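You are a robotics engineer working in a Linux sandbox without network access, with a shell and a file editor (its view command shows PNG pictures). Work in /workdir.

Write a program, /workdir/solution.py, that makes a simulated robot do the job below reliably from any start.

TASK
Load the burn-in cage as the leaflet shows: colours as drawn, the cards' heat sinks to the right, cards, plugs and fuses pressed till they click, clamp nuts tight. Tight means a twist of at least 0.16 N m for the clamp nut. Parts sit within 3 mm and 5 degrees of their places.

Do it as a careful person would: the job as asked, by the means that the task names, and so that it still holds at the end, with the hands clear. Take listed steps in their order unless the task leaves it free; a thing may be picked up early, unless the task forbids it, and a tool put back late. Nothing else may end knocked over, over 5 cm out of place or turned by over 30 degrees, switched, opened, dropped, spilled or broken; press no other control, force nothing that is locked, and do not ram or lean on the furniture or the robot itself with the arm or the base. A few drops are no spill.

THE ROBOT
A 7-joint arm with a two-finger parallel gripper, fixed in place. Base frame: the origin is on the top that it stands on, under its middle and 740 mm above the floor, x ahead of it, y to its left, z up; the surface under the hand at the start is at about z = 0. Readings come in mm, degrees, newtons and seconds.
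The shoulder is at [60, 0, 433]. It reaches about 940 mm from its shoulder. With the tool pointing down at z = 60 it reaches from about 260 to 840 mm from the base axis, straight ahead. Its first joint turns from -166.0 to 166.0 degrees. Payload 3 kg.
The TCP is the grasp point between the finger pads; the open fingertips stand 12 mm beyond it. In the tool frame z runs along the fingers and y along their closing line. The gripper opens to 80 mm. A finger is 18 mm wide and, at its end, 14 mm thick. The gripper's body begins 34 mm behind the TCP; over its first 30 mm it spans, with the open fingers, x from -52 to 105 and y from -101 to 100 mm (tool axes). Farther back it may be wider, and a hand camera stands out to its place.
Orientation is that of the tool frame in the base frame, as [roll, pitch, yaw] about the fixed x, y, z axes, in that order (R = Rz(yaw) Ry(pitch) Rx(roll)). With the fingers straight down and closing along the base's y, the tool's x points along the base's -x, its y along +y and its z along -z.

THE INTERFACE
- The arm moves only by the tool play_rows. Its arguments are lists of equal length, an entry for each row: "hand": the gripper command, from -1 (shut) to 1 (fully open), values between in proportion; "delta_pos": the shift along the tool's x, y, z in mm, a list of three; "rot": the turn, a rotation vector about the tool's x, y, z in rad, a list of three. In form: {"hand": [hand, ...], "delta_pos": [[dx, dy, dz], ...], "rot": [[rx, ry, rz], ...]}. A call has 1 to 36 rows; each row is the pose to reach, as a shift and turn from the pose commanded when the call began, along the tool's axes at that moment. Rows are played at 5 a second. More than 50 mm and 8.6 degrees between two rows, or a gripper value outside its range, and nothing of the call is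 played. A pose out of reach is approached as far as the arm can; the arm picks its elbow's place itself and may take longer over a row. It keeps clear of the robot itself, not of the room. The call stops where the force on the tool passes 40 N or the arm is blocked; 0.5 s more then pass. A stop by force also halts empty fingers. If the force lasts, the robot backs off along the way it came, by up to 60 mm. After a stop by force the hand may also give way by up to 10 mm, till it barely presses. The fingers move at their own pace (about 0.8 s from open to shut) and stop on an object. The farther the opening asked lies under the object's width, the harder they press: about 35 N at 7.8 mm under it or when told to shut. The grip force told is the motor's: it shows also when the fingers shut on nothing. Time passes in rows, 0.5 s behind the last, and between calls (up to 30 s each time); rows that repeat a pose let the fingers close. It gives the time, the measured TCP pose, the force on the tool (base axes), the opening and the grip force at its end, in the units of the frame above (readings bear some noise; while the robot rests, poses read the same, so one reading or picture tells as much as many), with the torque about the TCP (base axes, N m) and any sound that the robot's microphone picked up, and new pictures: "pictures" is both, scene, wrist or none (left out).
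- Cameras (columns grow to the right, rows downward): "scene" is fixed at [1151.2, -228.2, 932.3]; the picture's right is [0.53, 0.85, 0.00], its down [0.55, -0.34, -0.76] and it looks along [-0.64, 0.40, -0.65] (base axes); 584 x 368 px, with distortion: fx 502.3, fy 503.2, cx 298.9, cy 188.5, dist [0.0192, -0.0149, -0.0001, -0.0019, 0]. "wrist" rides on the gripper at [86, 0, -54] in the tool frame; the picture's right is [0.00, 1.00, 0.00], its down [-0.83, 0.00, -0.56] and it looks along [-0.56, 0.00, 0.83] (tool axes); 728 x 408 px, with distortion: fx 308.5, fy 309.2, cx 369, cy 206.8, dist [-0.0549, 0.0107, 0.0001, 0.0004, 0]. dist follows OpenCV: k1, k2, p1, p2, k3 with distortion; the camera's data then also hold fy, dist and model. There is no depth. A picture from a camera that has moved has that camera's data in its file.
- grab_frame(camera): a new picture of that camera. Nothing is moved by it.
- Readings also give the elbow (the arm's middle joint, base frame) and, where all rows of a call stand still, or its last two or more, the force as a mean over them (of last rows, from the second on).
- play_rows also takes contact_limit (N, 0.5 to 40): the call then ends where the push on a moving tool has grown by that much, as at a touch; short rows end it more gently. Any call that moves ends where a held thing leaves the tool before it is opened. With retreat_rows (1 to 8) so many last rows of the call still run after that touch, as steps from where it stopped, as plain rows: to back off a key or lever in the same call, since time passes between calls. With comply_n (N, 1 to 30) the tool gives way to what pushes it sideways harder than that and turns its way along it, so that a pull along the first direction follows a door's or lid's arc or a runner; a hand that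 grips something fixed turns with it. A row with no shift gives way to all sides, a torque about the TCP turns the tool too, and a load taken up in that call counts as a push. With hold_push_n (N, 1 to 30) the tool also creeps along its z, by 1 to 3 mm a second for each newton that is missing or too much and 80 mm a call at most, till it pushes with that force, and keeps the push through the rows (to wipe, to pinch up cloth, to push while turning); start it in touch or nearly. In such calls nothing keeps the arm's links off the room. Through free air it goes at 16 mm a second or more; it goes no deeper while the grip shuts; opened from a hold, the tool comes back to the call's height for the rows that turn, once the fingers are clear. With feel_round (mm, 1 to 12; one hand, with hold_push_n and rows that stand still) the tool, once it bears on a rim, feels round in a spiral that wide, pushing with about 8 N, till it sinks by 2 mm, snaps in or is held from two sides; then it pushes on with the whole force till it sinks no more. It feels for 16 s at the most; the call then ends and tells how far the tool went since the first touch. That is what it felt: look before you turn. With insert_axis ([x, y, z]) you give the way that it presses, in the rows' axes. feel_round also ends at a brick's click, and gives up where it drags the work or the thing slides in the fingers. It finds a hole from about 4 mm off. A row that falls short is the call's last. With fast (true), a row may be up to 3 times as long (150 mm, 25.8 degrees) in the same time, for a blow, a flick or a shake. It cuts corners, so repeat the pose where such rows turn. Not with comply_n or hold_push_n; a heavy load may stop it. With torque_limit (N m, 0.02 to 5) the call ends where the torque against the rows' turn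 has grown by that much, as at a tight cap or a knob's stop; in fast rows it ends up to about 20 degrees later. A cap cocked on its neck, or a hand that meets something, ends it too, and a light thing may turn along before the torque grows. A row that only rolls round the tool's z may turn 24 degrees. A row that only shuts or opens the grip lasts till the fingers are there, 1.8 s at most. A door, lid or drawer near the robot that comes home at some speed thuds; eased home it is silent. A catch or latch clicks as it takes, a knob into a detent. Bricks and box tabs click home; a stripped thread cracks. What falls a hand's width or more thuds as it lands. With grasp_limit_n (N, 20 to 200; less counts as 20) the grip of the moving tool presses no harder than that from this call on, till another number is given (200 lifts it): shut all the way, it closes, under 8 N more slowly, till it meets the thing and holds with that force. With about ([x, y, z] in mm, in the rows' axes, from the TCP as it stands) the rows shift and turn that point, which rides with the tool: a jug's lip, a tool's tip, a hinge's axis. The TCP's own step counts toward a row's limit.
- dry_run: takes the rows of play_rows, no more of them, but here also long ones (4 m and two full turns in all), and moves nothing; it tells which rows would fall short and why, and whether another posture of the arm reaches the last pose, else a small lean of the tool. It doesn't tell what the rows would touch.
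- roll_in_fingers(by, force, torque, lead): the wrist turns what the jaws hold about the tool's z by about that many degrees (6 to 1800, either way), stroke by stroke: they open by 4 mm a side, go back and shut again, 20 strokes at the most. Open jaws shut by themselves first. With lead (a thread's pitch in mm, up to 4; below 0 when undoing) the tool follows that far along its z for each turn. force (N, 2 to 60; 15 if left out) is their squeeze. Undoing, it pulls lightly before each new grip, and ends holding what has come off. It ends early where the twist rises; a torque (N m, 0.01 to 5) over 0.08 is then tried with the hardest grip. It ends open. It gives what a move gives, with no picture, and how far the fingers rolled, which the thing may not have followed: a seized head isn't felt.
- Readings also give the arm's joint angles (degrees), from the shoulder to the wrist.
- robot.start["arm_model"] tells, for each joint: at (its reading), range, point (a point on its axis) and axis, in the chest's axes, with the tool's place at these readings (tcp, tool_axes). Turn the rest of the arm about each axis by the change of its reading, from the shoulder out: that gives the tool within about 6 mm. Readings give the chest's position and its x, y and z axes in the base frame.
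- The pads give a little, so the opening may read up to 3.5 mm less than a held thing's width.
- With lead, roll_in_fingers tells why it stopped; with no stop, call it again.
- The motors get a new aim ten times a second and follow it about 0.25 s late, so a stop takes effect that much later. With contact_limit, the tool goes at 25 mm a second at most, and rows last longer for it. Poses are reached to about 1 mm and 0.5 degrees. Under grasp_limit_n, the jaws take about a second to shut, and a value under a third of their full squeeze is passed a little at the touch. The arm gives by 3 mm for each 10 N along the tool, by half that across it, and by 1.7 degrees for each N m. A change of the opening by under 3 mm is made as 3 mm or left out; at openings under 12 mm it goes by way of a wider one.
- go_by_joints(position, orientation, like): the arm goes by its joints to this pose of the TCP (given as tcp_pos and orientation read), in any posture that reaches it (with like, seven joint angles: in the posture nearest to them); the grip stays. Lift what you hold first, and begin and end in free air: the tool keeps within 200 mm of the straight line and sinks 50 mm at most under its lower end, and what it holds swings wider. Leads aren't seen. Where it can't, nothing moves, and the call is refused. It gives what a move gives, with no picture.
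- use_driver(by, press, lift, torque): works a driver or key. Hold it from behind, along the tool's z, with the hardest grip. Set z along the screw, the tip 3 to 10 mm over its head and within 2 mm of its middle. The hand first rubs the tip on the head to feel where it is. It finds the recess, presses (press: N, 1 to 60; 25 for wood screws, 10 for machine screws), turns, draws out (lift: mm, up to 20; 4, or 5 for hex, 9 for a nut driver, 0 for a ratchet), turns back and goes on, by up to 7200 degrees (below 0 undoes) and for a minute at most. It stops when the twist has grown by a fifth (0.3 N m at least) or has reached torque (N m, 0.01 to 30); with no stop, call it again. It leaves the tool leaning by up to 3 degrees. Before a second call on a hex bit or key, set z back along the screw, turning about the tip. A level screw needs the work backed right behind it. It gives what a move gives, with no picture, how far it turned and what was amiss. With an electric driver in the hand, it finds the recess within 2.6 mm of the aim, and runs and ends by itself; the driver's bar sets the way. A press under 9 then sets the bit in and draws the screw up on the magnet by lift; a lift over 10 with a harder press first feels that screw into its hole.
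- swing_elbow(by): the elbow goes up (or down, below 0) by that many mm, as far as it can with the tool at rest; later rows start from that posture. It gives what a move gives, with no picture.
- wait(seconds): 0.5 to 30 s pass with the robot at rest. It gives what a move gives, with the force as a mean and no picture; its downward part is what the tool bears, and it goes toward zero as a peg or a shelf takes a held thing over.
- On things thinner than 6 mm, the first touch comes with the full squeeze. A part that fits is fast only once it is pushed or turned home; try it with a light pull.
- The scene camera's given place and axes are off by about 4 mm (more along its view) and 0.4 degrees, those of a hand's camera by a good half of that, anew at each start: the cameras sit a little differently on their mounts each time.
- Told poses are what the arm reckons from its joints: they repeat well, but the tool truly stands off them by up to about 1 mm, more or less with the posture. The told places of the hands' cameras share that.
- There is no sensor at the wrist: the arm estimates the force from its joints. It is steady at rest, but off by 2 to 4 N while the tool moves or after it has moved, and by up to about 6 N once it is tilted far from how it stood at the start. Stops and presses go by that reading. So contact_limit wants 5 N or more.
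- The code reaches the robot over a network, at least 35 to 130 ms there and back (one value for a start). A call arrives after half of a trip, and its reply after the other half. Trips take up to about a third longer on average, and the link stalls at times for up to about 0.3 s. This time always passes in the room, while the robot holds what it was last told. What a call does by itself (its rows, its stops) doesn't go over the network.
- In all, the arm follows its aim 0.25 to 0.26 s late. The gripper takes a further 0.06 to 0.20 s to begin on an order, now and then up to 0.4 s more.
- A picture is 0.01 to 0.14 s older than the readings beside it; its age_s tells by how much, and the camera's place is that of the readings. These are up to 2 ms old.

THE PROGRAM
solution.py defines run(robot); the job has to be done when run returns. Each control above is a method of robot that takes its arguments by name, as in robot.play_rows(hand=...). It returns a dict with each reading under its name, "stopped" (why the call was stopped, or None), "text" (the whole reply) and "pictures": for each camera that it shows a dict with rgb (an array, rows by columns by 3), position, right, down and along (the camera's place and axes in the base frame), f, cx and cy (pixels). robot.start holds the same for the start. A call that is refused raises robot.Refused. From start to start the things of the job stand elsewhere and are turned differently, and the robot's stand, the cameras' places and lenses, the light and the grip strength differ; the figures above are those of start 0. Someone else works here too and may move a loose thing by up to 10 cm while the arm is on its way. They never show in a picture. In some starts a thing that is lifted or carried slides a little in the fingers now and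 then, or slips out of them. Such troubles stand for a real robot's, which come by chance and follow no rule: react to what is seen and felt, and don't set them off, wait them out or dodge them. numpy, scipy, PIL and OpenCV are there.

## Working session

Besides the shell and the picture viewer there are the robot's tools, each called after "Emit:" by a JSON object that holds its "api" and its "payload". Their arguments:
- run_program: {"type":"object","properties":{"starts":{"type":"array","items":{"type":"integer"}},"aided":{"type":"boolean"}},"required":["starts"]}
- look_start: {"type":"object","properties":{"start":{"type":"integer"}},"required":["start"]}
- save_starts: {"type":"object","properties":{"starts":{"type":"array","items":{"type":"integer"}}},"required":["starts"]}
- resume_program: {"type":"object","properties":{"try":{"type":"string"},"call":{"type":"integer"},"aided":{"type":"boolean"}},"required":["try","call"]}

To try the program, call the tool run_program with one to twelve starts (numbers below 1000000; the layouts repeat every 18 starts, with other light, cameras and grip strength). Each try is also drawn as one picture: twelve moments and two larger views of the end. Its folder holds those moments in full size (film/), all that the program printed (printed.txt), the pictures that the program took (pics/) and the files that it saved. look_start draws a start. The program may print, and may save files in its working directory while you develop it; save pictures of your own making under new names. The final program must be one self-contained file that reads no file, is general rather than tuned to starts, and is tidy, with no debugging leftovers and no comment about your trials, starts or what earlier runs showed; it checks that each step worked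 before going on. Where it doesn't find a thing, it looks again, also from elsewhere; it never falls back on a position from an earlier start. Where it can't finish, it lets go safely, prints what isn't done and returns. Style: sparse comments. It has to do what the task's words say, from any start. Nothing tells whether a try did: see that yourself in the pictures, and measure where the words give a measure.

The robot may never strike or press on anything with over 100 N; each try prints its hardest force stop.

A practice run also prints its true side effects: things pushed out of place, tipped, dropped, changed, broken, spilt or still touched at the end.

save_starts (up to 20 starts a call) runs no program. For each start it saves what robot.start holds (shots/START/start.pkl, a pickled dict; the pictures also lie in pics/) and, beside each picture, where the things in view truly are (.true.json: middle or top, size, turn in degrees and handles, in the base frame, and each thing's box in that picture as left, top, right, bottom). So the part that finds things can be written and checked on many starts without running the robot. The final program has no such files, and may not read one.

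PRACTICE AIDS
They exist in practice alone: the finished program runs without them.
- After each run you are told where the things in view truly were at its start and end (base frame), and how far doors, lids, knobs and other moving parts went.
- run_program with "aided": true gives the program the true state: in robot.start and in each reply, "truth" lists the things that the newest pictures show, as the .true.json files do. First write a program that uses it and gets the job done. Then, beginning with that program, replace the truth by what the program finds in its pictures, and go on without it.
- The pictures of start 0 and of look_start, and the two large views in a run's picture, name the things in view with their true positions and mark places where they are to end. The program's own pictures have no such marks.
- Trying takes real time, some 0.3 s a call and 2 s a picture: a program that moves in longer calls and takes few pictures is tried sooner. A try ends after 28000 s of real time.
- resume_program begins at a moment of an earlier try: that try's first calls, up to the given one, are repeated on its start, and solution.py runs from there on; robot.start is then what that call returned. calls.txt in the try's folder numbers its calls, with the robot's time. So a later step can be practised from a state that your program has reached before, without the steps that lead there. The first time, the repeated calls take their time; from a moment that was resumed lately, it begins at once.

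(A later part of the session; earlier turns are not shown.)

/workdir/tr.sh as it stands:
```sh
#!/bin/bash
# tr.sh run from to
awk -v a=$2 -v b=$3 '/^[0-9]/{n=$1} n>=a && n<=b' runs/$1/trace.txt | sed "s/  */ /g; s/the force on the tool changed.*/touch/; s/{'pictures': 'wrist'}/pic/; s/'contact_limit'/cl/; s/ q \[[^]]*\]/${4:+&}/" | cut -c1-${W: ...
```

```bash
cd /workdir && sed -n 251,480p src/i_job.py
```

```text
            self.check_hold(view)
            target = self.true_seat([view])
            distance, angle = gap(arm.hold, put.grip.pose)
            if distance > 3 or angle > 4:
                if not stance(arm, Grip(arm.hold, put.grip.width - 1.5, 0, True), up(release, self.seat) @ turned, arm.obstacles()):
                    raise Trouble(f"the {kind.label} has slid too far in the fingers")
            arm.line(tool(kind.clear + 4, swing), 5)
            arm.line(tool(lowest, swing), 2, contact_limit=7)
            note("set in", kind.label, (self.held_pose() - target)[:3, 3])
            if radius and entered < height() < kind.clear + 2:
                arm.play([arm.aim] * 3, hold_push_n=8, feel_round=radius, insert_axis=(-arm.aim[2, :3]).tolist())
                note("felt", (self.held_pose() - target)[:3, 3])
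            if height() < entered + 0.12 * radius:
                break
        else:
            raise Trouble(f"the {kind.label} did not go in")
        arm.failures.pop()
        if kind.clicks and release < 1 and arm.clicks == clicks:
            arm.line(up(-11 - height(), arm.aim), 1.5, 0, contact_limit=25)
            note("pushed", height(), arm.clicks - clicks)
        part.home = arm.clicks > clicks and height() < 2 if kind.clicks else kind is not NUT
        if kind is NUT:
            arm.held, part.pose = None, up(1, self.seat)
            return self.tighten(part)
        self.let_go(put.opening, up(height(), self.seat) @ turned)
        self.rise(28)

    def press(self, part, seat):
        """Presses a part that has been set in with the shut fingers till it clicks."""
        arm, clicks, depth = self.arm, self.arm.clicks, np.inf
        top = (part.kind.boxes[:, 2, 3] + part.kind.boxes[:, 3, 2]).max()
        clear = max(part.kind.proud, (part.pose - seat)[2, 3]) + 10
        for spot in np.outer((0, -6, 6), X if part.kind is FUSE else Y):
            obstacles, options = arm.obstacles(without=part), []
            for yaw, lean in itertools.product(range(0, 360, 15), both_ways(8, 16)):
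                grip = Grip(hand_down(spot + (top + 12 + abs(lean) / 8) * Z, yaw, lean), 0, abs(lean) / 3, True)
                options.append(stance(arm, grip, seat, obstacles, gap(seat @ grip.pose, arm.aim)[1] / 20))
            way = cheapest(options)
            if not way:
                continue
            note("press way", describe(way))
            arm.grip(0)
            if np.any(np.array(gap(up(clear, way.tool), arm.aim)) > (50, 10)):
                arm.travel(up(clear + 25, way.tool), way.joints)
            arm.line(up(clear, way.tool), 10)
            for force in (10, 22, 35):
                arm.line(up(-15, way.tool), 1.5, 0, contact_limit=force)
                depth = arm.pose[2, 3] - way.tool[2, 3]
                note("press", force, round(depth, 1), arm.clicks - clicks)
                if depth < (1.5 if arm.clicks > clicks else -3) or depth > part.kind.proud + 4 and force > 20:
                    break
            self.rise(35)
            if arm.clicks > clicks or not -3 < depth < part.kind.proud + 4:
                break
        self.felt_empty = depth < -3 and arm.clicks == clicks
        if not (-5 < depth < 2.5 if arm.clicks > clicks else -3 < depth < 1):
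            raise Trouble(f"the {part.kind.label} did not click home")
        part.home = True

    def retighten(self, part):
        """Goes on with a nut that sits on its stud but is not tight yet."""
        arm = self.arm
        way = taking(arm, NUT, NUT.grips[0], part.pose, arm.obstacles(without=part))
        if not way:
            raise Trouble("a nut on its stud is out of reach")
        arm.travel(up(50, way.tool), way.joints)
        arm.width = way.opening
        if not arm.line(way.tool, 5, contact_limit=7):
            raise Trouble("the fingers met something at a nut")
        self.tighten(part)
        if not part.home:
            raise Trouble("a nut did not come tight")

    def tighten(self, part):
        """Rolls down the nut that is between the fingers, lets go and rises."""
        arm = self.arm
        for _ in range(4):
            why = arm.call("roll_in_fingers", by=1800, force=20, torque=NUT_TORQUE, lead=NUT_PITCH)
            note("rolled", arm.reading["fingers rolled"], arm.pose[2, 3].round(1), arm.reading["stopped"])
            part.home = "torque asked for" in arm.reading["text"]
            if part.home or why and "no room" in why:
                break
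        arm.aim = arm.pose
        arm.grip(35)
        arm.line(arm.aim @ turn(Z, -np.sign(arm.joints[6]) * 12))
        self.rise(35)

    # -- the steps

    def plan(self):
        """The next move for one of the like steps that are due, which becomes the first; fallen parts go first."""
        for step in [step for step in self.todo if step[0].name == self.kind.name]:
            kind, seat = step[0], self.cage @ step[1]
            parts = self.loose(kind)
            fallen = [p for p in parts if inside(p.pose[:3, 3], BOARD_EDGE) > -15 or kind.name == "card" and not p.upright]
            for choice, skewed in itertools.product((fallen, [p for p in parts if p not in fallen]), (False, True)):
                part, move = choose_move(self.arm, choice, seat, skewed)
                if move:
                    note("move", kind.label, round(move.cost), describe(move.take), describe(move.put))
                    self.todo.sort(key=lambda other: other is not step)
                    return part, move
        return None, None

    def shove(self):
        """Pushes a part that is due but cannot be gripped to another place."""
        arm, kind = self.arm, self.kind
        stroke = cheapest(way_to_shove(arm, part) for part in self.loose(kind))
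        if not stroke:
            raise Trouble(f"no {kind.label} was found within reach")
        note("shove", describe(stroke.take), describe(stroke.put))
        arm.failures.append(stroke.take.tool)
        arm.grip(0)
        arm.travel(backed(60, stroke.take.tool), stroke.take.joints)
        if arm.line(stroke.take.tool, 5, contact_limit=6):
            arm.line(stroke.put.tool, 4, contact_limit=9)

    def advance(self):
        """Makes one move toward a step's end and tells whether the step is done."""
        arm, part, self.lodged = self.arm, self.lodged, None
        if not part:
            part, move = self.plan()
            if not move:
                self.shove()
                raise Trouble(f"no {self.kind.label} lay where it could be gripped")
            if not self.pick(part, move.take):
                return False
            if move.rest is not None:
                self.set_down(move)
                if part.kind.name == "card":
                    self.take_stock()
                return False
            self.set_in(move.put)
        kind, seat = self.kind, self.seat
        if kind.clicks and not part.home:
            self.press(part, seat)
        if kind is NUT and not part.home:
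            self.retighten(part)
        part.pose = seat
        view = arm.look(up(arm.headroom(arm.aim, arm.joints, (45, 30, 15)), arm.aim))
        if self.sits(seat, [0], [view]) is None:
            views = self.views_of(seat[:3, 3])
            if self.sits(self.true_seat(views), [0], views) is None:
                raise Trouble(f"the {kind.label} does not sit right")
        part.pose, part.seated = self.seat, True
        return True

    def put_away(self):
        """Sets the held part down in a free place or, if it is kept in a holder, where it was taken."""
        arm, back = self.arm, [self.way_back] * bool(self.way_back)
        moves = Planner(arm, arm.held, None).ways_to_lay_down(Grip(arm.hold, arm.held_width, 0, False))
        moves = back + moves if arm.held.kind.name in ("card", "guide", "bar") else moves[:2] + back
        for move, leeway in zip(itertools.cycle(moves), (4, 8, 15, 25, 45)):
            with contextlib.suppress(Trouble):
                return self.set_down(move, leeway)
            if not arm.held or arm.slipped:
                break
        raise Trouble("a part could not be set down")

    def free_hand(self):
        """Rises with open fingers, after setting down what they still hold."""
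        arm = self.arm
        arm.aim = arm.pose
        if arm.slipped:
            self.let_go(arm.held_width + 8, arm.held.pose)
        least = arm.held.kind.clear + 20 if arm.held and arm.pose[2, 3] < 160 else 20
        self.rise(np.clip(190 - arm.aim[2, 3], least, 90), least)
        if arm.held:
            self.put_away()
            self.rise(40, 10)
        arm.grip(80)

    def recover(self):
        """Finds out anew where the parts are; the one at work may be in its place already."""
        self.free_hand()
        kind, views = self.kind, self.views_of(self.seat[:3, 3])
        height = self.sits(self.true_seat(views), {0, kind.proud, *kind.releases}, views)
        self.lodged = None if height is None or self.felt_empty else Part(kind, up(height, self.seat))
        self.felt_empty = False
        self.take_stock()

    def do_step(self):
        mishaps, troubled = 0, False
        for _ in range(MOST_MOVES):
            try:
                if troubled:
                    self.recover()
                troubled = False
                checkpoint(self)
                if self.advance():
                    return
            except Trouble as trouble:
                note("TROUBLE", trouble)
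                mishaps, troubled = mishaps + 1, True
                if mishaps > MOST_MISHAPS:
                    raise
        raise Trouble(f"the {self.kind.label} could not be brought to its place")

    def work(self):
        for attempts_left in (2, 1, 0) if self.todo is None else ():
            try:
                self.prepare()
                break
            except Trouble:
                if not attempts_left:
                    raise
                self.free_hand()
        while self.todo:
            self.do_step()
            del self.todo[0]


def run(robot):
    job = Job(robot)
    restore(job)
    try:
        job.work()
        print("The cage is loaded.")
    except Trouble as trouble:
        undone = ", ".join(kind.label for kind, _ in job.todo) if job.todo else "all steps"
        print(f"Stopped because {trouble}. Not done: {undone}.")
    for _ in range(2):
        with contextlib.suppress(Trouble):
            return job.free_hand()
```

```bash
cd /workdir && W=230 ./tr.sh 021_start205 495 575 | cut -c1-200
```

```text
495 play t960 [242.2 -80.9 112.4] F [ 1. -0. 1.] o 50.2 pic 
 T blue load plug [243.3 -75.9 23. ] 54 0
# sight blue plug [242.92 -76.3 22.99] [4.29 5.82] 1.0
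# CHECKPOINT 495 step 13
# move blue plug 7 [244, -77, 42] yaw-36 lean8/0 w16+10 c0.1 [80, -42, 70] yaw-90 lean8/0 w16+3 c6.6
496 go_b t961 [244.1 -77.6 112.2] F [ 1. -1. 2.] o 50.2 
497 play t962 [244.2 -77.6 112.2] F [ 1. -1. 2.] o 50.2 pic 
 T blue load plug [243.3 -75.9 23. ] 54 0
# sight blue plug [243.04 -76.44 22.99] [0.18 0.06] 1.0
498 play t964 [244.1 -77.5 68.4] F [-1. 0. 1.] o 26.2 pic 
 T blue load plug [243.3 -75.9 23. ] 54 0
# sight blue plug [242.8 -76.32 23.04] [0.27 0.06] 0.97
499 play t966 [244.2 -76.9 42.9] F [-1. 0. 0.] o 26.2 {cl: 7} 
500 play t966 [244.3 -76.9 43. ] F [-1. 0. 1.] o 15.1 
501 play t968 [244.6 -77.6 89.2] F [-0. -1. 0.] o 15.1 
502 go_b t971 [ 80.3 -42. 132.7] F [0. 0. 0.] o 15.1 
503 play t972 [ 80.2 -41.8 132.6] F [-0. 0. 0.] o 15.1 pic 
 T blue load plug [ 80. -40.3 113. ] 0 0
# hold blue plug [-0.04 -0.03] 0.0 0.75
# board [-0.7 -0.03 0.45] -0.04 0.86
504 play t974 [ 78.9 -42. 89.6] F [1. 0. 1.] o 15.1 pic 
 T blue load plug [ 79. -41.3 70. ] 0 1
# hold blue plug [ 0. -0.05] -0.1 1.0
# board [-0.56 0.12 0.19] -0.05 0.96
505 play t976 [ 79.4 -41.3 81.8] F [-0. -1. 0.] o 15.1 
506 play t978 [ 79.8 -41.1 71.2] F [-0. -0. 2.] o 15.1 {cl: 7} stopped in row 8: touch
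# set in blue plug [0.24 0.29 0.73]
507 play t980 [ 79.7 -41.1 69.9] F [ 1. -1. 2.] o 15.1 {cl: 25} heard: snap; stopped in row 7: touch
# pushed -0.571146936167672 1
508 play t981 [ 79.7 -41.1 69.8] F [ 0. -0. 1.] o 19.1 
509 play t982 [ 79.7 -41.4 97.9] F [ 1. -1. 1.] o 19.1 
510 play t984 [ 79.6 -41.3 142.5] F [ 1. -1. -0.] o 19.1 pic 
 T blue load plug [ 80. -40.3 50. ] 0 0
# sits blue plug [-0.58 -0.41 -0.05] [-0.3 0.01 -0.29] 0.93
# CHECKPOINT 510 step 14
# move fuse 14 [385, -107, 23] yaw12 lean-0/0 w10+10 c1.0 [-45, -78, 53] yaw0 lean-0/-18 w10+5 c12.7
511 go_b t987 [245.6 -54.4 116.3] F [-1. -0. -0.] o 19.1 
512 go_b t989 [ 384.9 -107.7 92.2] F [-1. 0. 1.] o 19.1 
513 play t990 [ 384.9 -107.7 92.2] F [-1. 0. 0.] o 50.2 pic 
 T cartridge fuse [ 384.5 -105.7 13. ] -168 0
# sight fuse [ 384.63 -106.31 13.14] [0.85 0.03] 0.85
514 play t992 [ 384.9 -106.3 48.6] F [-0. 0. 1.] o 20.2 pic 
 T cartridge fuse [ 384.5 -105.7 13. ] -168 0
# sight fuse [ 384.47 -106.12 13.17] [0.26 0.08] 0.78
515 play t994 [ 384.9 -106.5 22.6] F [ 0. -1. 1.] o 20.2 {cl: 7} 
516 play t995 [ 384.9 -106.5 22.5] F [-0. -1. 1.] o 8.6 
517 play t996 [ 384.4 -106.3 69.4] F [-1. -1. -1.] o 8.6 
518 go_b t1000 [355.8 -30.9 192.5] F [-0. -2. 1.] o 8.6 
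519 go_b t1002 [282.3 -4.7 284.8] F [ 1. -1. -0.] o 8.6 
520 go_by_joints REFUSED it found no way there; nothing moved
521 go_b t1004 [227. -11.6 295.9] F [ 1. -2. 1.] o 8.6 
522 go_by_joints REFUSED it found no way there; nothing moved
523 go_b t1005 [193.1 -18.2 291.5] F [ 0. -0. -1.] o 8.6 
524 go_b t1007 [155.6 -26.1 282.1] F [ 1. -1. -1.] o 8.6 
525 go_by_joints REFUSED it found no way there; nothing moved
526 go_by_joints REFUSED it found no way there; nothing moved
527 go_b t1008 [113.2 -35.6 267.6] F [ 1. -1. -1.] o 8.6 
528 go_b t1009 [ 65. -46.4 251.4] F [ 2. -1. 1.] o 8.6 
529 go_b t1011 [-45.5 -78. 221.5] F [ 1. -1. 0.] o 8.6 
530 go_b t1013 [ -8. -68.5 195.5] F [ 1. -2. 0.] o 8.6 
531 go_b t1014 [-44.6 -77.9 111.4] F [ 1. -1. -0.] o 8.6 
532 play t1015 [-44.6 -77.9 111.4] F [ 1. -1. -0.] o 8.6 pic 
 T cartridge fuse [-44.7 -75.4 103. ] -180 14
# hold fuse [0.01 0.01] -0.0 0.81
# board [-0.19 -1.03 0.08] -0.1 0.87
533 play t1017 [-44.9 -78.4 68.6] F [-0. -1. 1.] o 8.6 pic 
 T cartridge fuse [-44.7 -76.4 60. ] -180 14
# hold fuse [-1.96 0.91] -2.3 0.84
# board [ 0.05 -0.91 -0.09] -0.14 0.85
534 play t1019 [-42.5 -78.2 61.3] F [-0. -1. 1.] o 8.6 
535 play t1021 [-42.9 -78.4 54.2] F [ 0. -1. 1.] o 8.6 {cl: 7} stopped in row 6: touch
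# set in fuse [0.4 0.25 3.35]
536 play t1022 [-42.9 -78.4 54.2] F [ 0. -1. 1.] o 14.7 
537 play t1024 [-43.2 -87.5 80.7] F [ 1. -0. -0.] o 14.7 
# press way [-45, -75, 59] yaw-120 lean-8/0 w0+0 c13.1
538 play t1025 [-43.3 -87.4 80.6] F [ 1. -0. -0.] o 0.0 
539 go_b t1028 [-29.2 -94.9 115. ] F [-0. -0. 1.] o 0.0 
540 go_b t1030 [-36.9 -63.2 147.7] F [-0. -0. 1.] o 0.0 
541 go_b t1031 [-45.4 -75.2 97.2] F [-0. 1. 2.] o 0.0 
542 play t1033 [-44.9 -75. 72.3] F [-1. 0. 2.] o 0.0 
543 play t1035 [-45.3 -75.3 64.4] F [-1. 1. 2.] o 0.0 {cl: 10} stopped in row 8: touch
# press 10 5.3 0
544 play t1037 [-45.4 -75. 64.2] F [-1. 2. 5.] o 0.0 {cl: 22} stopped in row 6: touch
# press 22 5.1 0
545 play t1039 [-45.4 -74.4 63.5] F [-0. 2. 7.] o 0.0 {cl: 35} stopped in row 9: touch
# press 35 4.4 0
546 play t1041 [-46.6 -75.1 98.1] F [-0. 0. 1.] o 0.0 
# press way [-51, -75, 60] yaw-120 lean-16/0 w0+0 c9.3
547 play t1042 [-46.6 -75. 97.9] F [-0. 0. 2.] o 0.0 
548 play t1043 [-51.9 -75.2 73.4] F [-1. 1. 2.] o 0.0 
549 play t1045 [-51.5 -74.2 64.2] F [-1. 1. 4.] o 0.0 {cl: 10} stopped in row 9: touch
# press 10 4.1 0
550 play t1047 [-51.6 -74.3 63.4] F [-1. 0. 6.] o 0.0 {cl: 22} stopped in row 6: touch
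# press 22 3.3 0
551 play t1049 [-51.5 -73.9 63.3] F [-2. 2. 7.] o 0.0 {cl: 35} stopped in row 8: touch
# press 35 3.2 0
552 play t1051 [-52.4 -75.4 97.5] F [-0. 1. 1.] o 0.0 
# press way [-39, -75, 59] yaw-120 lean-8/0 w0+0 c7.2
553 play t1052 [-52.3 -75.4 97.3] F [-0. 1. 1.] o 0.0 
554 play t1053 [-39.9 -75.1 71.6] F [-0. 1. 1.] o 0.0 
555 play t1056 [-40. -75. 64.2] F [0. 1. 2.] o 0.0 {cl: 10} stopped in row 9: touch
# press 10 5.1 0
556 play t1057 [-39.8 -74.8 64.1] F [0. 2. 5.] o 0.0 {cl: 22} stopped in row 6: touch
# press 22 5.0 0
557 play t1060 [-39.9 -73.8 63.8] F [-1. 1. 10.] o 0.0 {cl: 35} stopped in row 9: touch
# press 35 4.7 0
558 play t1061 [-41.6 -74.2 97.6] F [-1. -0. 1.] o 0.0 
# TROUBLE the fuse did not click home
559 play t1063 [-41.2 -74.4 117.7] F [-1. 0. 1.] o 0.0 
560 play t1064 [-41.2 -74.3 117.6] F [-1. 0. 1.] o 80.0 
561 go_b t1066 [-31.9 -46.9 179.8] F [-1. 2. 1.] o 80.0 
562 play t1067 [-31.9 -46.9 179.6] F [-1. 2. 1.] o 80.0 pic 
 T yellow load plug [-16. -40.2 50. ] -1 0
563 go_b t1069 [-20.9 -96.2 179.9] F [-0. -0. 1.] o 80.0 
564 play t1070 [-21.1 -96. 179.8] F [-0. -0. 1.] o 80.0 pic 
 T cartridge fuse [-42.7 -75.4 44. ] -180 17
# board [ 0.32 -0.58 0.16] -0.11 0.83
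# sits fuse [ 1.94 -0.14 3.54] [ 0.04 0.13 -0.05] 0.82
565 go_b t1072 [-151.1 6.3 179.1] F [-1. -0. 2.] o 80.0 
566 go_b t1074 [-325. 15.1 173.6] F [-0. 2. 3.] o 80.0 
567 play t1074 [-324.6 15.3 173.8] F [-0. 1. 3.] o 80.0 pic 
 T red driver card [-79.7 37.3 74. ] 0 0
568 go_b t1076 [-209.2 20.2 173.8] F [-0. 1. 1.] o 80.0 
569 play t1077 [-209.6 20.1 173.7] F [-0. 2. 1.] o 80.0 pic 
 T red driver card [-79.7 37.3 74. ] 0 0
570 go_b t1078 [-289.6 160.2 173.1] F [-0. 1. 1.] o 80.0 
571 play t1079 [-289.2 160.1 173.3] F [-0. 1. 2.] o 80.0 pic 
 T red driver card [-79.7 37.3 74. ] 0 0
572 go_b t1081 [-119.2 180.1 173.5] F [0. 1. 2.] o 80.0 
573 play t1081 [-119.3 180.1 173.5] F [0. 1. 2.] o 80.0 pic 
 T red driver card [-79.7 37.3 74. ] 0 0
574 go_b t1084 [ 59.8 244.9 173.5] F [-1. 2. 2.] o 80.0 
575 play t1085 [ 60.8 244.6 173.6] F [-1. 2. 2.] o 80.0 pic 
 T card guide [-0.1 79. 57. ] -180 0
```

```bash
cd /workdir && cat src/d_kit.py
```

```text
# ---------------------------------------------------------------- the kit

SLOTS = 32.0 * (np.arange(6) - 2.5)
MAT, BOARD_EDGE = (-390.0, 390.0, -110.0, 190.0), (-123.0, 123.0, -93.0, 93.0)
MAT_Z, BOARD_Z, SOCKET_Z, PIN_Z, STUD_Z = 8.0, 32.4, 41.3, 53.0, 131.0
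CARD_Y, PLUG_Y, FUSE_Y, GUIDE_YS = 37.0, -40.0, -75.0, (-5.0, 79.0)
FUSE_XS, POST_XS = (-45.3, 45.3), (-108.0, 108.0)

BOARD = Shape().add(rectangle(0, 0, 123, 93), MAT_Z, 31).add(rectangle(0, 0, 120, 90), 30, BOARD_Z, "green")
for _x in SLOTS:
    BOARD.add(rectangle(_x, PLUG_Y, 10.4, 14.4), BOARD_Z, SOCKET_Z, "dark", "dark")
    BOARD.add(rectangle(_x, CARD_Y, 4.5, 26.9), BOARD_Z, SOCKET_Z, "dark", "dark")
for _x in POST_XS:
    BOARD.add(circle(_x, CARD_Y, 6.5, 6), BOARD_Z, STUD_Z)

GROUND_BOXES = np.array([box((-1500, -1500, -100), (1500, 1500, 0)), box((MAT[0], MAT[2], -1), (MAT[1], MAT[3], MAT_Z))])
CAGE_BOXES = np.array(
    [box((-124, -94, 0), (124, 94, BOARD_Z)), box((-91, -55, 0), (91, -25, SOCKET_Z)), box((-85, 10, 0), (85, 64, SOCKET_Z))]
    + [box((x + 11.5 * s, FUSE_Y - 8, 0), (x + 22 * s, FUSE_Y + 8, SOCKET_Z)) for x in FUSE_XS for s in (1, -1)]
    + [box((x - 7, CARD_Y - 7, 0), (x + 7, CARD_Y + 7, 114)) for x in POST_XS]
    + [box((x - 3, CARD_Y - 3, 0), (x + 3, CARD_Y + 3, STUD_Z)) for x in POST_XS]
    + [box((x - 3, y - 3, 0), (x + 3, y + 3, PIN_Z)) for x in (-104, 104) for y in GUIDE_YS])

# The robot's plate and the pole on it, and its foot and column, in the base frame.
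STAND_BOXES = np.array([box((-208, -128, 60), (153, 223, 101)), box((-198, 120, 100), (-110, 210, 125)),
                        box((-186, 133, 100), (-122, 197, 1100)), box((-125, -125, 0), (125, 125, 60))])
TRUNK_BOXES = np.array([box((-100, -100, 100), (135, 100, 240)), box((-10, -75, 240), (130, 75, 490))])


def inside(points, window):
    """How far points lie inside a window (x0, x1, y0, y1)."""
    x, y = points[..., 0], points[..., 1]
    return np.minimum(np.minimum(x - window[0], window[1] - x), np.minimum(y - window[2], window[3] - y))


def ground(points, blur=0.1):
    return MAT_Z * ramp(inside(points, MAT), -blur, blur) + (BOARD_Z - MAT_Z) * ramp(inside(points, BOARD_EDGE), -blur, blur)


def leaflet_boxes(sheet, half_width=215.0, front=3.0):
    """The leaflet on its stand; the sheet's frame has x along its foot and y up its face."""
    return np.array([box((-half_width, 0, -150), (half_width, 302, front), sheet)])


def holder_boxes(part):
    """The pins that a guide is kept on, or the posts and the rail that hold a card in the rack."""
    holders = {"guide": [((x - 3, -3, -25), (x + 3, 3, -4)) for x in (-104, 104)],
               "card": [((-6, 36 * s, -42), (6, 47 * s, -4)) for s in (1, -1)] + [((-4, -36, -42), (4, 36, -28))]}
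    return [box(low, high, part.pose) for low, high in holders.get(part.kind.name, [])]


def rest(height, axis=X, angle=0):
    """A part's pose over the point of the ground under its middle."""
    return shift(z=height) @ turn(axis, angle)


class Grip:
    """A way to hold a part: the tool's pose in the part's frame and the width between the pads.

    final: fit to set the part in. settled: what the grip becomes if the closing pads turn the part.
    """

    def __init__(self, pose, width, cost, final):
        self.pose, self.width, self.cost, self.final, self.settled = pose, width, cost, final, self


def pinch(tips, closing, along, width, cost, final):
    """The two grips with the fingertips at a point; they differ in the side that the camera is on."""
    poses = [shift(*tips - 12 * along) for _ in range(2)]
    for pose, side in zip(poses, (1, -1)):
        pose[:3, :3] = np.c_[np.cross(side * closing, along), side * closing, along]
    return [Grip(pose, width, cost, final) for pose in poses]


def grips(point, closing, width, down, leans, depth, cost=0.0, final=True):
    """Grips whose pads cover a point, with the fingertips that much deeper along down."""
    both = [pinch(np.add(point, down * depth), closing, apply(turn(closing, lean), down), width, cost, final) for lean in leans]
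    return [pair[side] for side in (0, 1) for pair in both]


def both_ways(*angles):
    return [0] + [sign * angle for angle in angles for sign in (1, -1)]


class Kind:
    """A sort of part, told in its own frame, which has the kit's axes when the part is seated.

    rests: how it is kept. lays: how it may be set down to be gripped anew. holds: the places
    (point, closing line, width, depth) by which it is taken when it lies askew. same: turns
    that change nothing. flips: turns that only the marks (tint, least value, points) tell. clear: its height
    over the seat when it is just clear of the cage. proud: that height when it is set in but not
    yet pressed or screwed home. releases: the heights at which it may be let go.
    """

    def __init__(self, name, shape, boxes, rests, grips, holds, lays=None, same=(), flips=(), marks=None,
                 clear=0.0, proud=0.0, releases=(0,), colour=None):
        self.name, self.shape, self.colour, self.label = name, shape, colour, f"{colour} {name}" if colour else name
        self.boxes = np.array([box(*corners) for corners in boxes])
        self.rests, self.lays, self.grips, self.holds = rests, lays or rests, grips, holds
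        self.same, self.flips, self.marks = [np.eye(4), *same], [np.eye(4), *flips], marks
        self.clear, self.proud, self.releases = clear, proud, releases
        self.clicks = name in ("card", "plug", "fuse")
        self.entered = proud + min(2.0 if self.clicks else 4.5, (clear - proud) / 3)

    def span(self, direction):
        return float(np.ptp(self.shape.corners @ direction))


class Part:
    def __init__(self, kind, pose, score=1.0, views=()):
        self.kind, self.pose, self.score, self.views = kind, pose, score, list(views)
        self.home = self.seated = False

    @property
    def askew(self):
        return levelled(self.kind, self.pose) is None

    @property
    def upright(self):
        return self.pose[2, 2] > 0.99 and not self.askew

    @property
    def top(self):
        return self.blocker[1][:, 2].max()

    @property
    def blocker(self):
        return self.kind.shape, apply(self.pose, self.kind.shape.corners)

    @property
    def boxes(self):
        return carry(self.pose, self.kind.boxes)


def guide_kind():
    shape = Shape().add(rectangle(0, 0, 112, 6), -25, 25, ("any", "light"), ("any", "white"))
    for x in (-104, 104):
        shape.add(circle(x, 0, 3), 24, 25, "hole", solid=False)
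    for x in SLOTS:
        shape.add(rectangle(x, 3.6, 3.5, 2.4), 24, 25, "hole", solid=False)
    ways = grips((0, 0, 19), Y, 12, -Z, both_ways(10, 20), 8) + grips((0, 0, 20), Y, 12, -Z, both_ways(10, 20), 4.5, 1)
    ways += grips((0, 0, 19), Y, 12, -Z, (30, -30), 7, 4)
    for side in (Y, -Y):
        ways += grips((0, 0, 0), Z, 50, side, (30, -30, 36, -36), 0.5, 4, False)
    body = (-112, -6, -25), (112, 6, 25)
    ways = [grip for grip in ways if clearance(carry(grip.pose, HAND_BOXES), box(*body)[None]) > 7]
    holds = [((x, 0, 19), Y, 12, 6) for x in both_ways(25, 50)] + [((x, y, 0), Z, 50, 1.5) for x in both_ways(40) for y in both_ways(3.5)]
    marks = [(x + dx, y, 25.2) for x in SLOTS for dx in (-2, 2) for y in (2.5, 4.5)]
    marks += [(x + dx, 6.2, z) for x in SLOTS for dx, z in ((0, -10), (0, 10), (-2.2, 24), (2.2, 24))]
    flat, on_end = [rest(6, X, angle) for angle in (90, -90)], [rest(112, Y, angle) for angle in (90, -90)]
    return Kind("guide", shape, [body], [rest(25), flat[0]], ways, holds, [rest(25), *flat, *on_end],
                flips=[turn(axis, 180) for axis in (X, Y, Z)], marks=("light", 0.15, marks), clear=21)


def card_kind(colour):
    shape = Shape().add(rectangle(0, 0, 6, 20), 24, 40, colour, colour, rounding=1.5)
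    shape.add(rectangle(0, 0, 0.8, 40), -32, 30, None, "any").add(rectangle(0, 0, 0.8, 24), -40, -32)
    shape.add(rectangle(4.4, -8, 3.6, 12), -18, 10, "metal", "metal", "metal", solid=False)
    boxes = [((-6, -20, 24), (6, 20, 40)), ((-1, -40, -32), (1, 40, 30)), ((-1, -24, -40), (1, 24, -32)), ((0, -22, -22), (9, 28, 12))]
    ways = grips((0, 0, 33), X, 12, -Z, both_ways(12), 6) + grips((0, 0, 36), Y, 40, -Z, both_ways(12, 22, 32, 42), 4.5, 3)
    ways += grips((0, 0, 36), Y, 40, -Z, (47, -47, 52, -52), 4, 3)
    for y in (0, -9, 9):
        ways += grips((0, y, 35), X, 12, -Z, both_ways(12, 22), 4, 0.5 + abs(y) / 9)
    holds = [((0, y, 33), X, 12, 4) for y in (0, -14, 14)] + [((0, 0, z), Y, 40, depth) for z in (35, 40) for depth in (2, 4)]
    holds += [((0, y, z), X, 1.6, 5) for y in (-35, 36) for z in (-25, -8, 8, 25)] + [((0, y, -34), X, 1.6, 5) for y in (-20, 0, 20)]
    holds += [((x, y, 32), Z, 16, 1.2) for x in (-3.5, 3.5) for y in (0, -11, 11)]
    marks = "metal", 6, [(x, y, 10.2) for y in np.linspace(-19, 0, 8) for x in (5.5, 7.5)]
    return Kind("card", shape, boxes, [rest(42)], ways, holds, [rest(4, Y, -85.4), rest(9.5, Y, 94)],
                flips=[turn(Z, 180)], marks=marks, clear=40, proud=5.5, releases=(0, 12, 22), colour=colour)


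def plug_kind(colour):
    shape = Shape().add(rectangle(0, 0, 8, 12), 5, 15, colour, colour, rounding=0.3)
    shape.add(rectangle(0, 0, 8, 12), -15, 5, None, "white", "white", rounding=0.3)
    ways = grips((0, 0, 11), X, 16, -Z, [0, 8, 14, 20, 26], 3.5) + grips((0, 0, 9), Y, 24, -Z, both_ways(18), 5, 0, False)
    ways += grips((2, 0, 0), Y, 24, -X, both_ways(20), 5, 0, False) + grips((2, 0, 0), Z, 30, -X, both_ways(20), 5, 0, False)
    ways += grips((6, 0, 0), Y, 24, -X, [0], 4, 2, False) + grips((6, 0, 0), Z, 30, -X, [0], 4, 2, False)
    ways += grips((3, 0, 8), Y, 24, -X, [-27, -33, -40, -46, -52], 4.5, 0, False)
    ways += grips((0, 6, 8), X, 16, -Y, [0, 20, 33, 45, 52], 5, 0, False) + grips((0, 6, 0), Z, 30, -Y, [0], 5, 0, False)
    ways += grips((0, 0, -9), Y, 24, Z, [0, 30, 42, 52], 5, 0, False)
    holds = [((0, 0, z), axis, width, 3) for z in (0, -10, 10) for axis, width in ((X, 16), (Y, 24))] + [((0, 0, 0), Z, 30, 3)]
    return Kind("plug", shape, [((-8, -12, -15), (8, 12, 15))], [rest(15), rest(8, Y, 90), rest(12, X, 90)], ways, holds,
                same=[turn(Z, 180)], clear=7, proud=1.5, colour=colour)


def fuse_kind():
    shape = Shape().add(circle(0, 0, 4.9), -12, 12, None, "cream", pose=turn(Y, 90))
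    for end in (turn(Y, 90), turn(Y, -90)):
        shape.add(circle(0, 0, 5.15), 12, 18.4, "any", "any", pose=end).add(circle(0, 0, 4.1), 18, 19, "hole", solid=False, pose=end)
    ways = grips((0, 0, 0), X, 38, -Z, [0], 1.5) + grips((0, 0, 0), Y, 10, -Z, [0], 2.6, 1)
    for x in (0, -8, 8, -14, 14):
        ways += grips((x, 0, 0), Y, 10, -Z, [0], 3.2, abs(x) / 8, False)[:1]
    same = [turn(X, roll) @ turn(Z, yaw) for roll in both_ways(12, 18, 23) for yaw in (0, 180)]
    holds = [((x, 0, 0), Y, 10, 2.5) for x in both_ways(3, 6, 10, 14)]
    return Kind("fuse", shape, [((-19, -5.1, -5.1), (19, 5.1, 5.1))], [rest(5.15)], ways, holds,
                same=same[1:], clear=6.4, proud=3.4, releases=(3.4,))


def bar_kind():
    shape = Shape().add(rectangle(0, 0, 120, 9), -4, 4, "steel", rounding=0.6)
    for x in POST_XS:
        shape.add(circle(x, 0, 3.5), 3, 4, "hole", solid=False)
    ways = []
    for x in (0, -25, 25, -50, 50):
        ways += grips((x, 0, 0.5), Y, 18, -Z, both_ways(8) if x else [0], 3.3, abs(x) / 12)
    holds = [((x, 0, 0), Y, 18, 2.5) for x in both_ways(25, 50)]
    return Kind("bar", shape, [((-120, -9, -4), (120, 9, 4))], [rest(12), rest(4)], ways, holds, [rest(4)], [turn(Z, 180)], clear=16)


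def nut_kind():
    shape = Shape().add(circle(0, 0, 12), -3, 7, "dark", "dark", "dark").add(circle(0, 0, 2.9), 6, 7, "hole", solid=False)
    shape.add(circle(0, 0, 6.5), -7, -3, None, "yellow", "yellow")
    flat = apply(turn(Z, 15), X)
    ways = grips((0, 0, 3), flat, 23.2, -Z, [0], 4.5)[:1] + grips((0, 0, 3), flat, 23.2, -Z, [15, 30, 45, 90, 135, 180], 4, 0, False)
    holds = [((0, 0, z), apply(turn(Z, angle), flat), 23.2, depth) for angle in range(0, 180, 30) for z, depth in ((2, 4), (4.5, 2))]
    boxes = [((-8.5, -8.5, -3), (8.5, 8.5, 7), turn(Z, angle)) for angle in (15, 45, 75)] + [((-6, -6, -7), (6, 6, -3))]
    marks = "yellow", 20, [(x, y, -7.2) for x, y in circle(0, 0, 4.7)]
    return Kind("nut", shape, boxes, [rest(7), rest(12, X, 90)], ways, holds,
                same=[turn(Z, a) for a in range(30, 360, 30)], flips=[shift(z=4) @ turn(X, 180)], marks=marks, clear=8, proud=4.6)


GUIDE, FUSE, BAR, NUT = guide_kind(), fuse_kind(), bar_kind(), nut_kind()
CARDS, PLUGS = {c: card_kind(c) for c in COLOURS}, {c: plug_kind(c) for c in COLOURS}


def seats(card_colours, plug_colours):
    """The leaflet's steps in their order: a kind of part and its place."""
    steps = [(GUIDE, shift(0, y, 57.4) @ turn(Z, yaw)) for y, yaw in zip(GUIDE_YS, (0, 180))]
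    steps += [(CARDS[c], shift(x, CARD_Y, 74)) for c, x in zip(card_colours, SLOTS)]
    steps += [(PLUGS[c], shift(x, PLUG_Y, 50.4)) for c, x in zip(plug_colours, SLOTS)]
    steps += [(FUSE, shift(x, FUSE_Y, 41)) for x in FUSE_XS]
    return steps + [(BAR, shift(0, CARD_Y, 119))] + [(NUT, shift(x, CARD_Y, 130)) for x in POST_XS]
```

```bash
cd /workdir && cat d26.py d16.py && cat src/g1_parts.py
```

```text
from d6 import *
# d26.py RUN:n ... : the held part with its fitted hold
ims=[]
for a in sys.argv[1:]:
    run,n=a.split(':'); n=int(n); v=view_at(run,[n])[0]; arm=arm_at(run,n); k=arm.held.kind
    hold,share=fit_held(k,arm.hold,v)
    P=v.tool@inverse(hold)
    im=crop(v,P[:3,3],70,480,[(k.shape,apply(P,k.shape.corners))]); cv2.putText(im,f'{n} {share:.2f}',(5,20),0,.7,(255,255,255),2); ims.append(im)
tile(ims,3)
from d6 import *
run=sys.argv[1]; ns=list(map(int,sys.argv[2:]))
b=st(run)[1]; ns=[n for n in ns if n in b] if ns else sorted(b)
log=logof(run); ims=[]
for n in ns:
    r=fat(log[b[n][0]][2])
    for k,p in r['pictures'].items():
        im=(255*(p['rgb'][...,::-1]/255.)**.8).astype(np.uint8); im=cv2.resize(im,(640,359)); cv2.putText(im,str(n),(5,20),0,.7,(255,255,255),2); ims.append(im)
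tile(ims,min(len(ims),2 if len(ims)<=4 else 3))


# ---------------------------------------------------------------- finding the parts

GRID = 2.0


def top_faces(kind, rest):
    """The height of a resting part's upper faces and their outlines by tint."""
    shape = kind.shape
    corners = apply(rest, shape.corners)
    normals, _ = shape.planes(corners)
    outlines, heights = {}, []
    for face, tint in enumerate(shape.tints_when(normals)):
        if tint in (kind.colour, "light", "dark", *FAINT) and tint and normals[face, 2] > 0.1:
            points = corners[[k for i, j, f, g in shape.edges if face in (f, g) for k in (i, j)]]
            outlines.setdefault(tint, []).append(points[:, :2])
            heights.append(points[:, 2].mean())
    return round(float(np.mean(heights))), {tint: np.vstack(points) for tint, points in outlines.items()}


def stencil(points, yaw, half):
    """Weights that compare what lies inside an outline with the rim round it."""
    fine = np.zeros((4 * (2 * half + 1),) * 2, np.uint8)
    hull = cv2.convexHull(np.round((points @ turn(Z, yaw)[:2, :2].T / GRID + half + 0.375) * 64).astype(np.int32))
    cv2.fillConvexPoly(fine, hull, 1, shift=4)
    rim = cv2.dilate(fine, cv2.getStructuringElement(cv2.MORPH_ELLIPSE, (21, 21))) - fine
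    return cv2.resize((fine / fine.sum() - rim / rim.sum()).astype(np.float32), (2 * half + 1,) * 2, interpolation=cv2.INTER_AREA) * 8


def guesses(kind, views, window, slices):
    """Resting parts of this kind whose tops match the views, the best first."""
    found = []
    for rest in kind.rests:
        height, outlines = top_faces(kind, rest)
        points = level_grid(window, GRID, height)
        points[..., 2] += ground(points, 8)
        for tint in outlines:
            if (height, tint) not in slices:
                tints = COLOURS + ("white",) if kind.colour else [tint]
                slices.update({(height, t): v for t, v in vote(views, points, tints).items()})
        radius = max(np.linalg.norm(p, axis=1).max() for p in outlines.values())
        yaws = np.arange(0, 360 if len(outlines) > 1 else 180, min(15, 250 / radius))
        scores = np.array([np.min([cv2.filter2D(slices[height, tint], -1, stencil(p, yaw, int(radius / GRID) + 4))
                                   for tint, p in outlines.items()], 0) for yaw in yaws])
        best = scores.max(0)
        for i, j in np.argwhere((best > 0.3) & (best == cv2.dilate(best, np.ones((9, 9), np.uint8)))):
            pose = shift(*points[i, j] - height * Z) @ turn(Z, yaws[np.argmax(scores[:, i, j])]) @ rest
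            found.append(Part(kind, pose, float(best[i, j])))
    return sorted(found, key=lambda guess: -guess.score)


def best_views(views, kind, pose, count=4):
    points = apply(pose, kind.shape.corners)

    def worth(view):
        line = pose[:3, 3] - view.pose[:3, 3]
        return view.shows(view.project(points)).mean() * (line @ view.pose[:3, 2] > 20) * -unit(line)[2] / norm(line)

    ranked, chosen = sorted(views, key=worth, reverse=True), []
    for view in ranked:
        if worth(view) > 0.3 * worth(ranked[0]) and all(norm((view.pose - other.pose)[:3, 3]) > 20 for other in chosen):
            chosen.append(view)
    return chosen[:count]


def about(pose, six, axes=np.eye(4)):
    """A pose shifted along and turned about these axes, round its own origin."""
    R = axes[:3, :3]
    return shift(*pose[:3, 3] + R @ six[:3]) @ twist(R @ six[3:]) @ shift(*-pose[:3, 3]) @ pose


def fit_part(kind, pose, views, spread, reaches, blockers=()):
    shape = kind.shape.without("metal")
    x, share = fit(shape, views, lambda x: (apply(about(pose, x), shape.corners), [v.pose for v in views]), spread, reaches, blockers)
    return about(pose, x), share


def levelled(kind, pose, slack=1.0):
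    """The pose of a part at rest that is nearly this one, or None if the part lies askew."""
    level = ground(pose[:3, 3])
    for resting, same in itertools.product(kind.rests + kind.lays, kind.flips if kind is GUIDE else kind.same):
        R = (pose @ same)[:3, :3] @ resting[:3, :3].T
        if R[2, 2] > np.cos(np.radians(6 * slack)) and abs(pose[2, 3] - level - resting[2, 3]) < 2.5 * slack:
            return shift(*pose[:2, 3], level) @ turn(Z, heading(R[:, 0])) @ resting @ inverse(same)
    return None


def unrolled(kind, pose):
    """A fuse's roll can't be seen and doesn't matter: its z is taken to be uppermost."""
    return pose @ turn(X, -heading((pose[2, 2], pose[2, 1]))) if kind is FUSE else pose


def fit_resting(kind, start, views, blockers, reaches=(6, 4, 3, 2)):
    """A part's pose and the share of its outline seen; it is taken to lie level unless it clearly does not."""
    tilt = 0.5 if kind.name == "card" and start[2, 2] > 0.995 else 4
    pose, share = fit_part(kind, start, views, (3, 3, 2, tilt, tilt, 6), reaches, blockers)
    pose, corners = unrolled(kind, pose), apply(pose, kind.shape.corners)
    share *= 0.65 if corners[:, 2].min() < ground(corners).min() - 2.5 else 1
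    for flat, its_reaches in ((levelled(kind, pose), (3, 2, 2)), (levelled(kind, start, 2.5 if kind is GUIDE else 1), reaches)):
        if flat is not None:
            flat, flat_share = fit_part(kind, flat, views, (2, 2, 0.15, 0.1, 0.1, 3), its_reaches, blockers)
            if flat_share > 0.88 * share:
                return flat, max(share, flat_share)
    return pose, share


def fit_askew(kind, pose, views, blockers):
    """The best fit from several tilts, for a part that may lean on something."""
    tilts = itertools.product((35, 65) if kind is NUT else (20,), range(0, 360, 60))
    starts = [pose] + [about(pose, np.r_[0, 0, 0, apply(turn(Z, side), X * tilt)]) for tilt, side in tilts]
    if kind is GUIDE:
        starts = [about(pose, np.r_[0, 0, rise, pose[:3, 0] * roll]) for rise in (0, 8, 16) for roll in both_ways(20, 40)]
    best = max((fit_part(kind, start, views, (3, 3, 3, 6, 6, 6), (7, 5, 3, 2), blockers) for start in starts), key=lambda f: f[1])[0]
    askew, level = fit_resting(kind, best, views, blockers, (3, 2, 2)), fit_resting(kind, pose, views, blockers)
    return askew if askew[1] > 1.2 * level[1] else level


def mark_evidence(kind, pose, views, blockers):
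    """Above 0 if the marks show where this pose puts them, below 0 if they are missing there."""
    tint, least, marks = kind.marks
    points, evidence = apply(pose, marks), 0.0
    for view in views:
        uv = view.project(points)
        shown = view.shows(uv) & ((points - view.pose[:3, 3]) @ view.pose[:3, 2] > 20)
        for shape, corners in [Part(kind, pose).blocker, *blockers]:
            shown &= ~shape.hides(corners, points, view.pose[:3, 3])
        values = sample(view.photo.map(tint), uv)
        if kind is GUIDE:
            beside = np.minimum(*(sample(view.photo.map(tint), view.project(points + pose[:3, 0] * aside)) for aside in (-10, 10)))
            values = np.clip(1 - values / (beside + 1), -0.1, 0.5)
        evidence += np.sum(values[shown] - least)
    return evidence


def right_way_round(kind, pose, views, blockers):
    return max((pose @ flip for flip in kind.flips), key=lambda candidate: mark_evidence(kind, candidate, views, blockers))


def slide(six):
    """A held part's shift and turn about the middle of the pads, in the tool's frame."""
    return shift(z=8) @ nudge(six) @ shift(z=-8)


def fit_held(kind, hold, view):
    """The hold on a part that may have slid or turned between the pads, and the share of its outline seen."""
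    shape, corners = kind.shape.without("white"), apply(inverse(hold), kind.shape.corners)

    def fitted(start, reaches=(4, 4, 3, 2, 2), spread=(1.2, 0.3, 1.5, 0.3, 2.0, 0.3)):
        x, share = fit(shape, [view], lambda x: (apply(view.tool @ slide(start + x), corners), [view.pose]), spread, reaches)
        return start + x, share

    def merit(found):
        return found[1] - 0.012 * norm(found[0][:3]) - 0.005 * norm(found[0][3:])

    best = fitted(np.zeros(6), spread=(0.3, 0.3, 0.25, 0.1, 0.3, 0.1))
    if best[1] < 0.88:
        ways = ((0,), range(-12, 13, 3)) if kind.span(X) > 100 else ((-2.5, 0, 2.5), range(-16, 17, 8))
        if kind is FUSE and abs(hold[0, 1]) > 0.9:
            ways = ways[0], (0,)
        starts = [np.r_[aside * X - sink * view.tool[2, :3], 0, swing, 0] for sink, aside, swing in itertools.product((-2, 1, 4, 7), *ways)]
        tried = sorted((fitted(start, (4, 3) if kind is FUSE else (9, 5, 3)) for start in starts), key=merit)
        slid = max([fitted(np.zeros(6))] + [fitted(start) for start, _ in tried[-4:]], key=merit)
        if kind.name == "card" and slid[1] < 0.9:
            starts = [slid[0] + np.r_[0, 0, 0, tilt * hold[1, :3] + swing * Y] for tilt in (-6, -3, 3, 6) for swing in (-6, 0, 6)]
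            slid = max([slid] + [fitted(start, spread=(1.2, 0.3, 1.5, 1, 2, 1)) for start in starts], key=merit)
        if merit(slid) > merit(best) + 0.08:
            best = slid
    if kind.name == "card":
        best = fitted(best[0], (6, 4, 4, 3, 2, 2), (1, 0.4, 1, 1, 3, 0.7))
    return hold @ inverse(slide(best[0])), best[1]


def blockers_near(parts, pose, without=None, radius=170):
    near = [p.blocker for p in parts if p is not without and norm(p.pose[:2, 3] - pose[:2, 3]) < radius]
    return near + [(BOARD, BOARD.corners)]


def find_parts(kinds, views, window, known, leaflet):
    """New parts of these kinds in a window; a kind is listed as often as parts of it are wanted."""
    slices, found = {}, []

    def is_free(part):
        return clearance(part.boxes, leaflet) > -10 and all(clearance(part.boxes, p.boxes) > -3 for p in known + found)

    def fitted(guess, method):
        near, blockers = best_views(views, guess.kind, guess.pose), blockers_near(known + found, guess.pose)
        pose, share = method(guess.kind, guess.pose, near, blockers)
        return Part(guess.kind, pose, share * guess.score ** 0.5, near)

    for name in dict.fromkeys(kind.name for kind in kinds):
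        wanted, candidates = [kind for kind in kinds if kind.name == name], []
        for kind in dict.fromkeys(wanted):
            free = [part for part in guesses(kind, views, window, slices) if is_free(part)]
            candidates += free[:3 * wanted.count(kind) + 2]
        for method, least in ((fit_resting, 0.55), (fit_resting, 0.4) if name == "card" else (fit_askew, 0.36)):
            tried = [fitted(guess, method) for guess in candidates if guess.kind in wanted and is_free(guess)]
            for part in sorted(tried, key=lambda part: -part.score):
                if part.score > least and part.kind in wanted and is_free(part):
                    wanted.remove(part.kind)
                    found.append(part)
    for part in found:
        if part.kind.marks:
            near, blockers = best_views(views, part.kind, part.pose), blockers_near(known + found, part.pose, part)
            part.pose = fit_resting(part.kind, right_way_round(part.kind, part.pose, views, blockers), near, blockers, (3, 2))[0]
    return found


def find_clutter(views, known):
    """Boxes round the low dark things on the mat that are not parts: cradles and blocks."""
    points = level_grid(MAT, 1.0, MAT_Z + 5)
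    views = [view.without(part.blocker[1] for part in known) for view in views]
    dark = (vote(views, points, ["dark"])["dark"] > 0.2) & (inside(points, MAT) > 3) & (inside(points, BOARD_EDGE) < -8)
    boxes = []
    for outline in cv2.findContours(dark.astype(np.uint8), cv2.RETR_EXTERNAL, cv2.CHAIN_APPROX_NONE)[0]:
        (i, j), (length, width), angle = cv2.minAreaRect(outline)
        B = box((-length / 2, -width / 2, 0), (length / 2, width / 2, 8), shift(MAT[0] + i, MAT[2] + j, MAT_Z) @ turn(Z, angle))
        if 15 < length * width < 900 and min(length, width) > 2.5:
            boxes.append(B)
    return np.array(boxes).reshape(-1, 4, 4)
```

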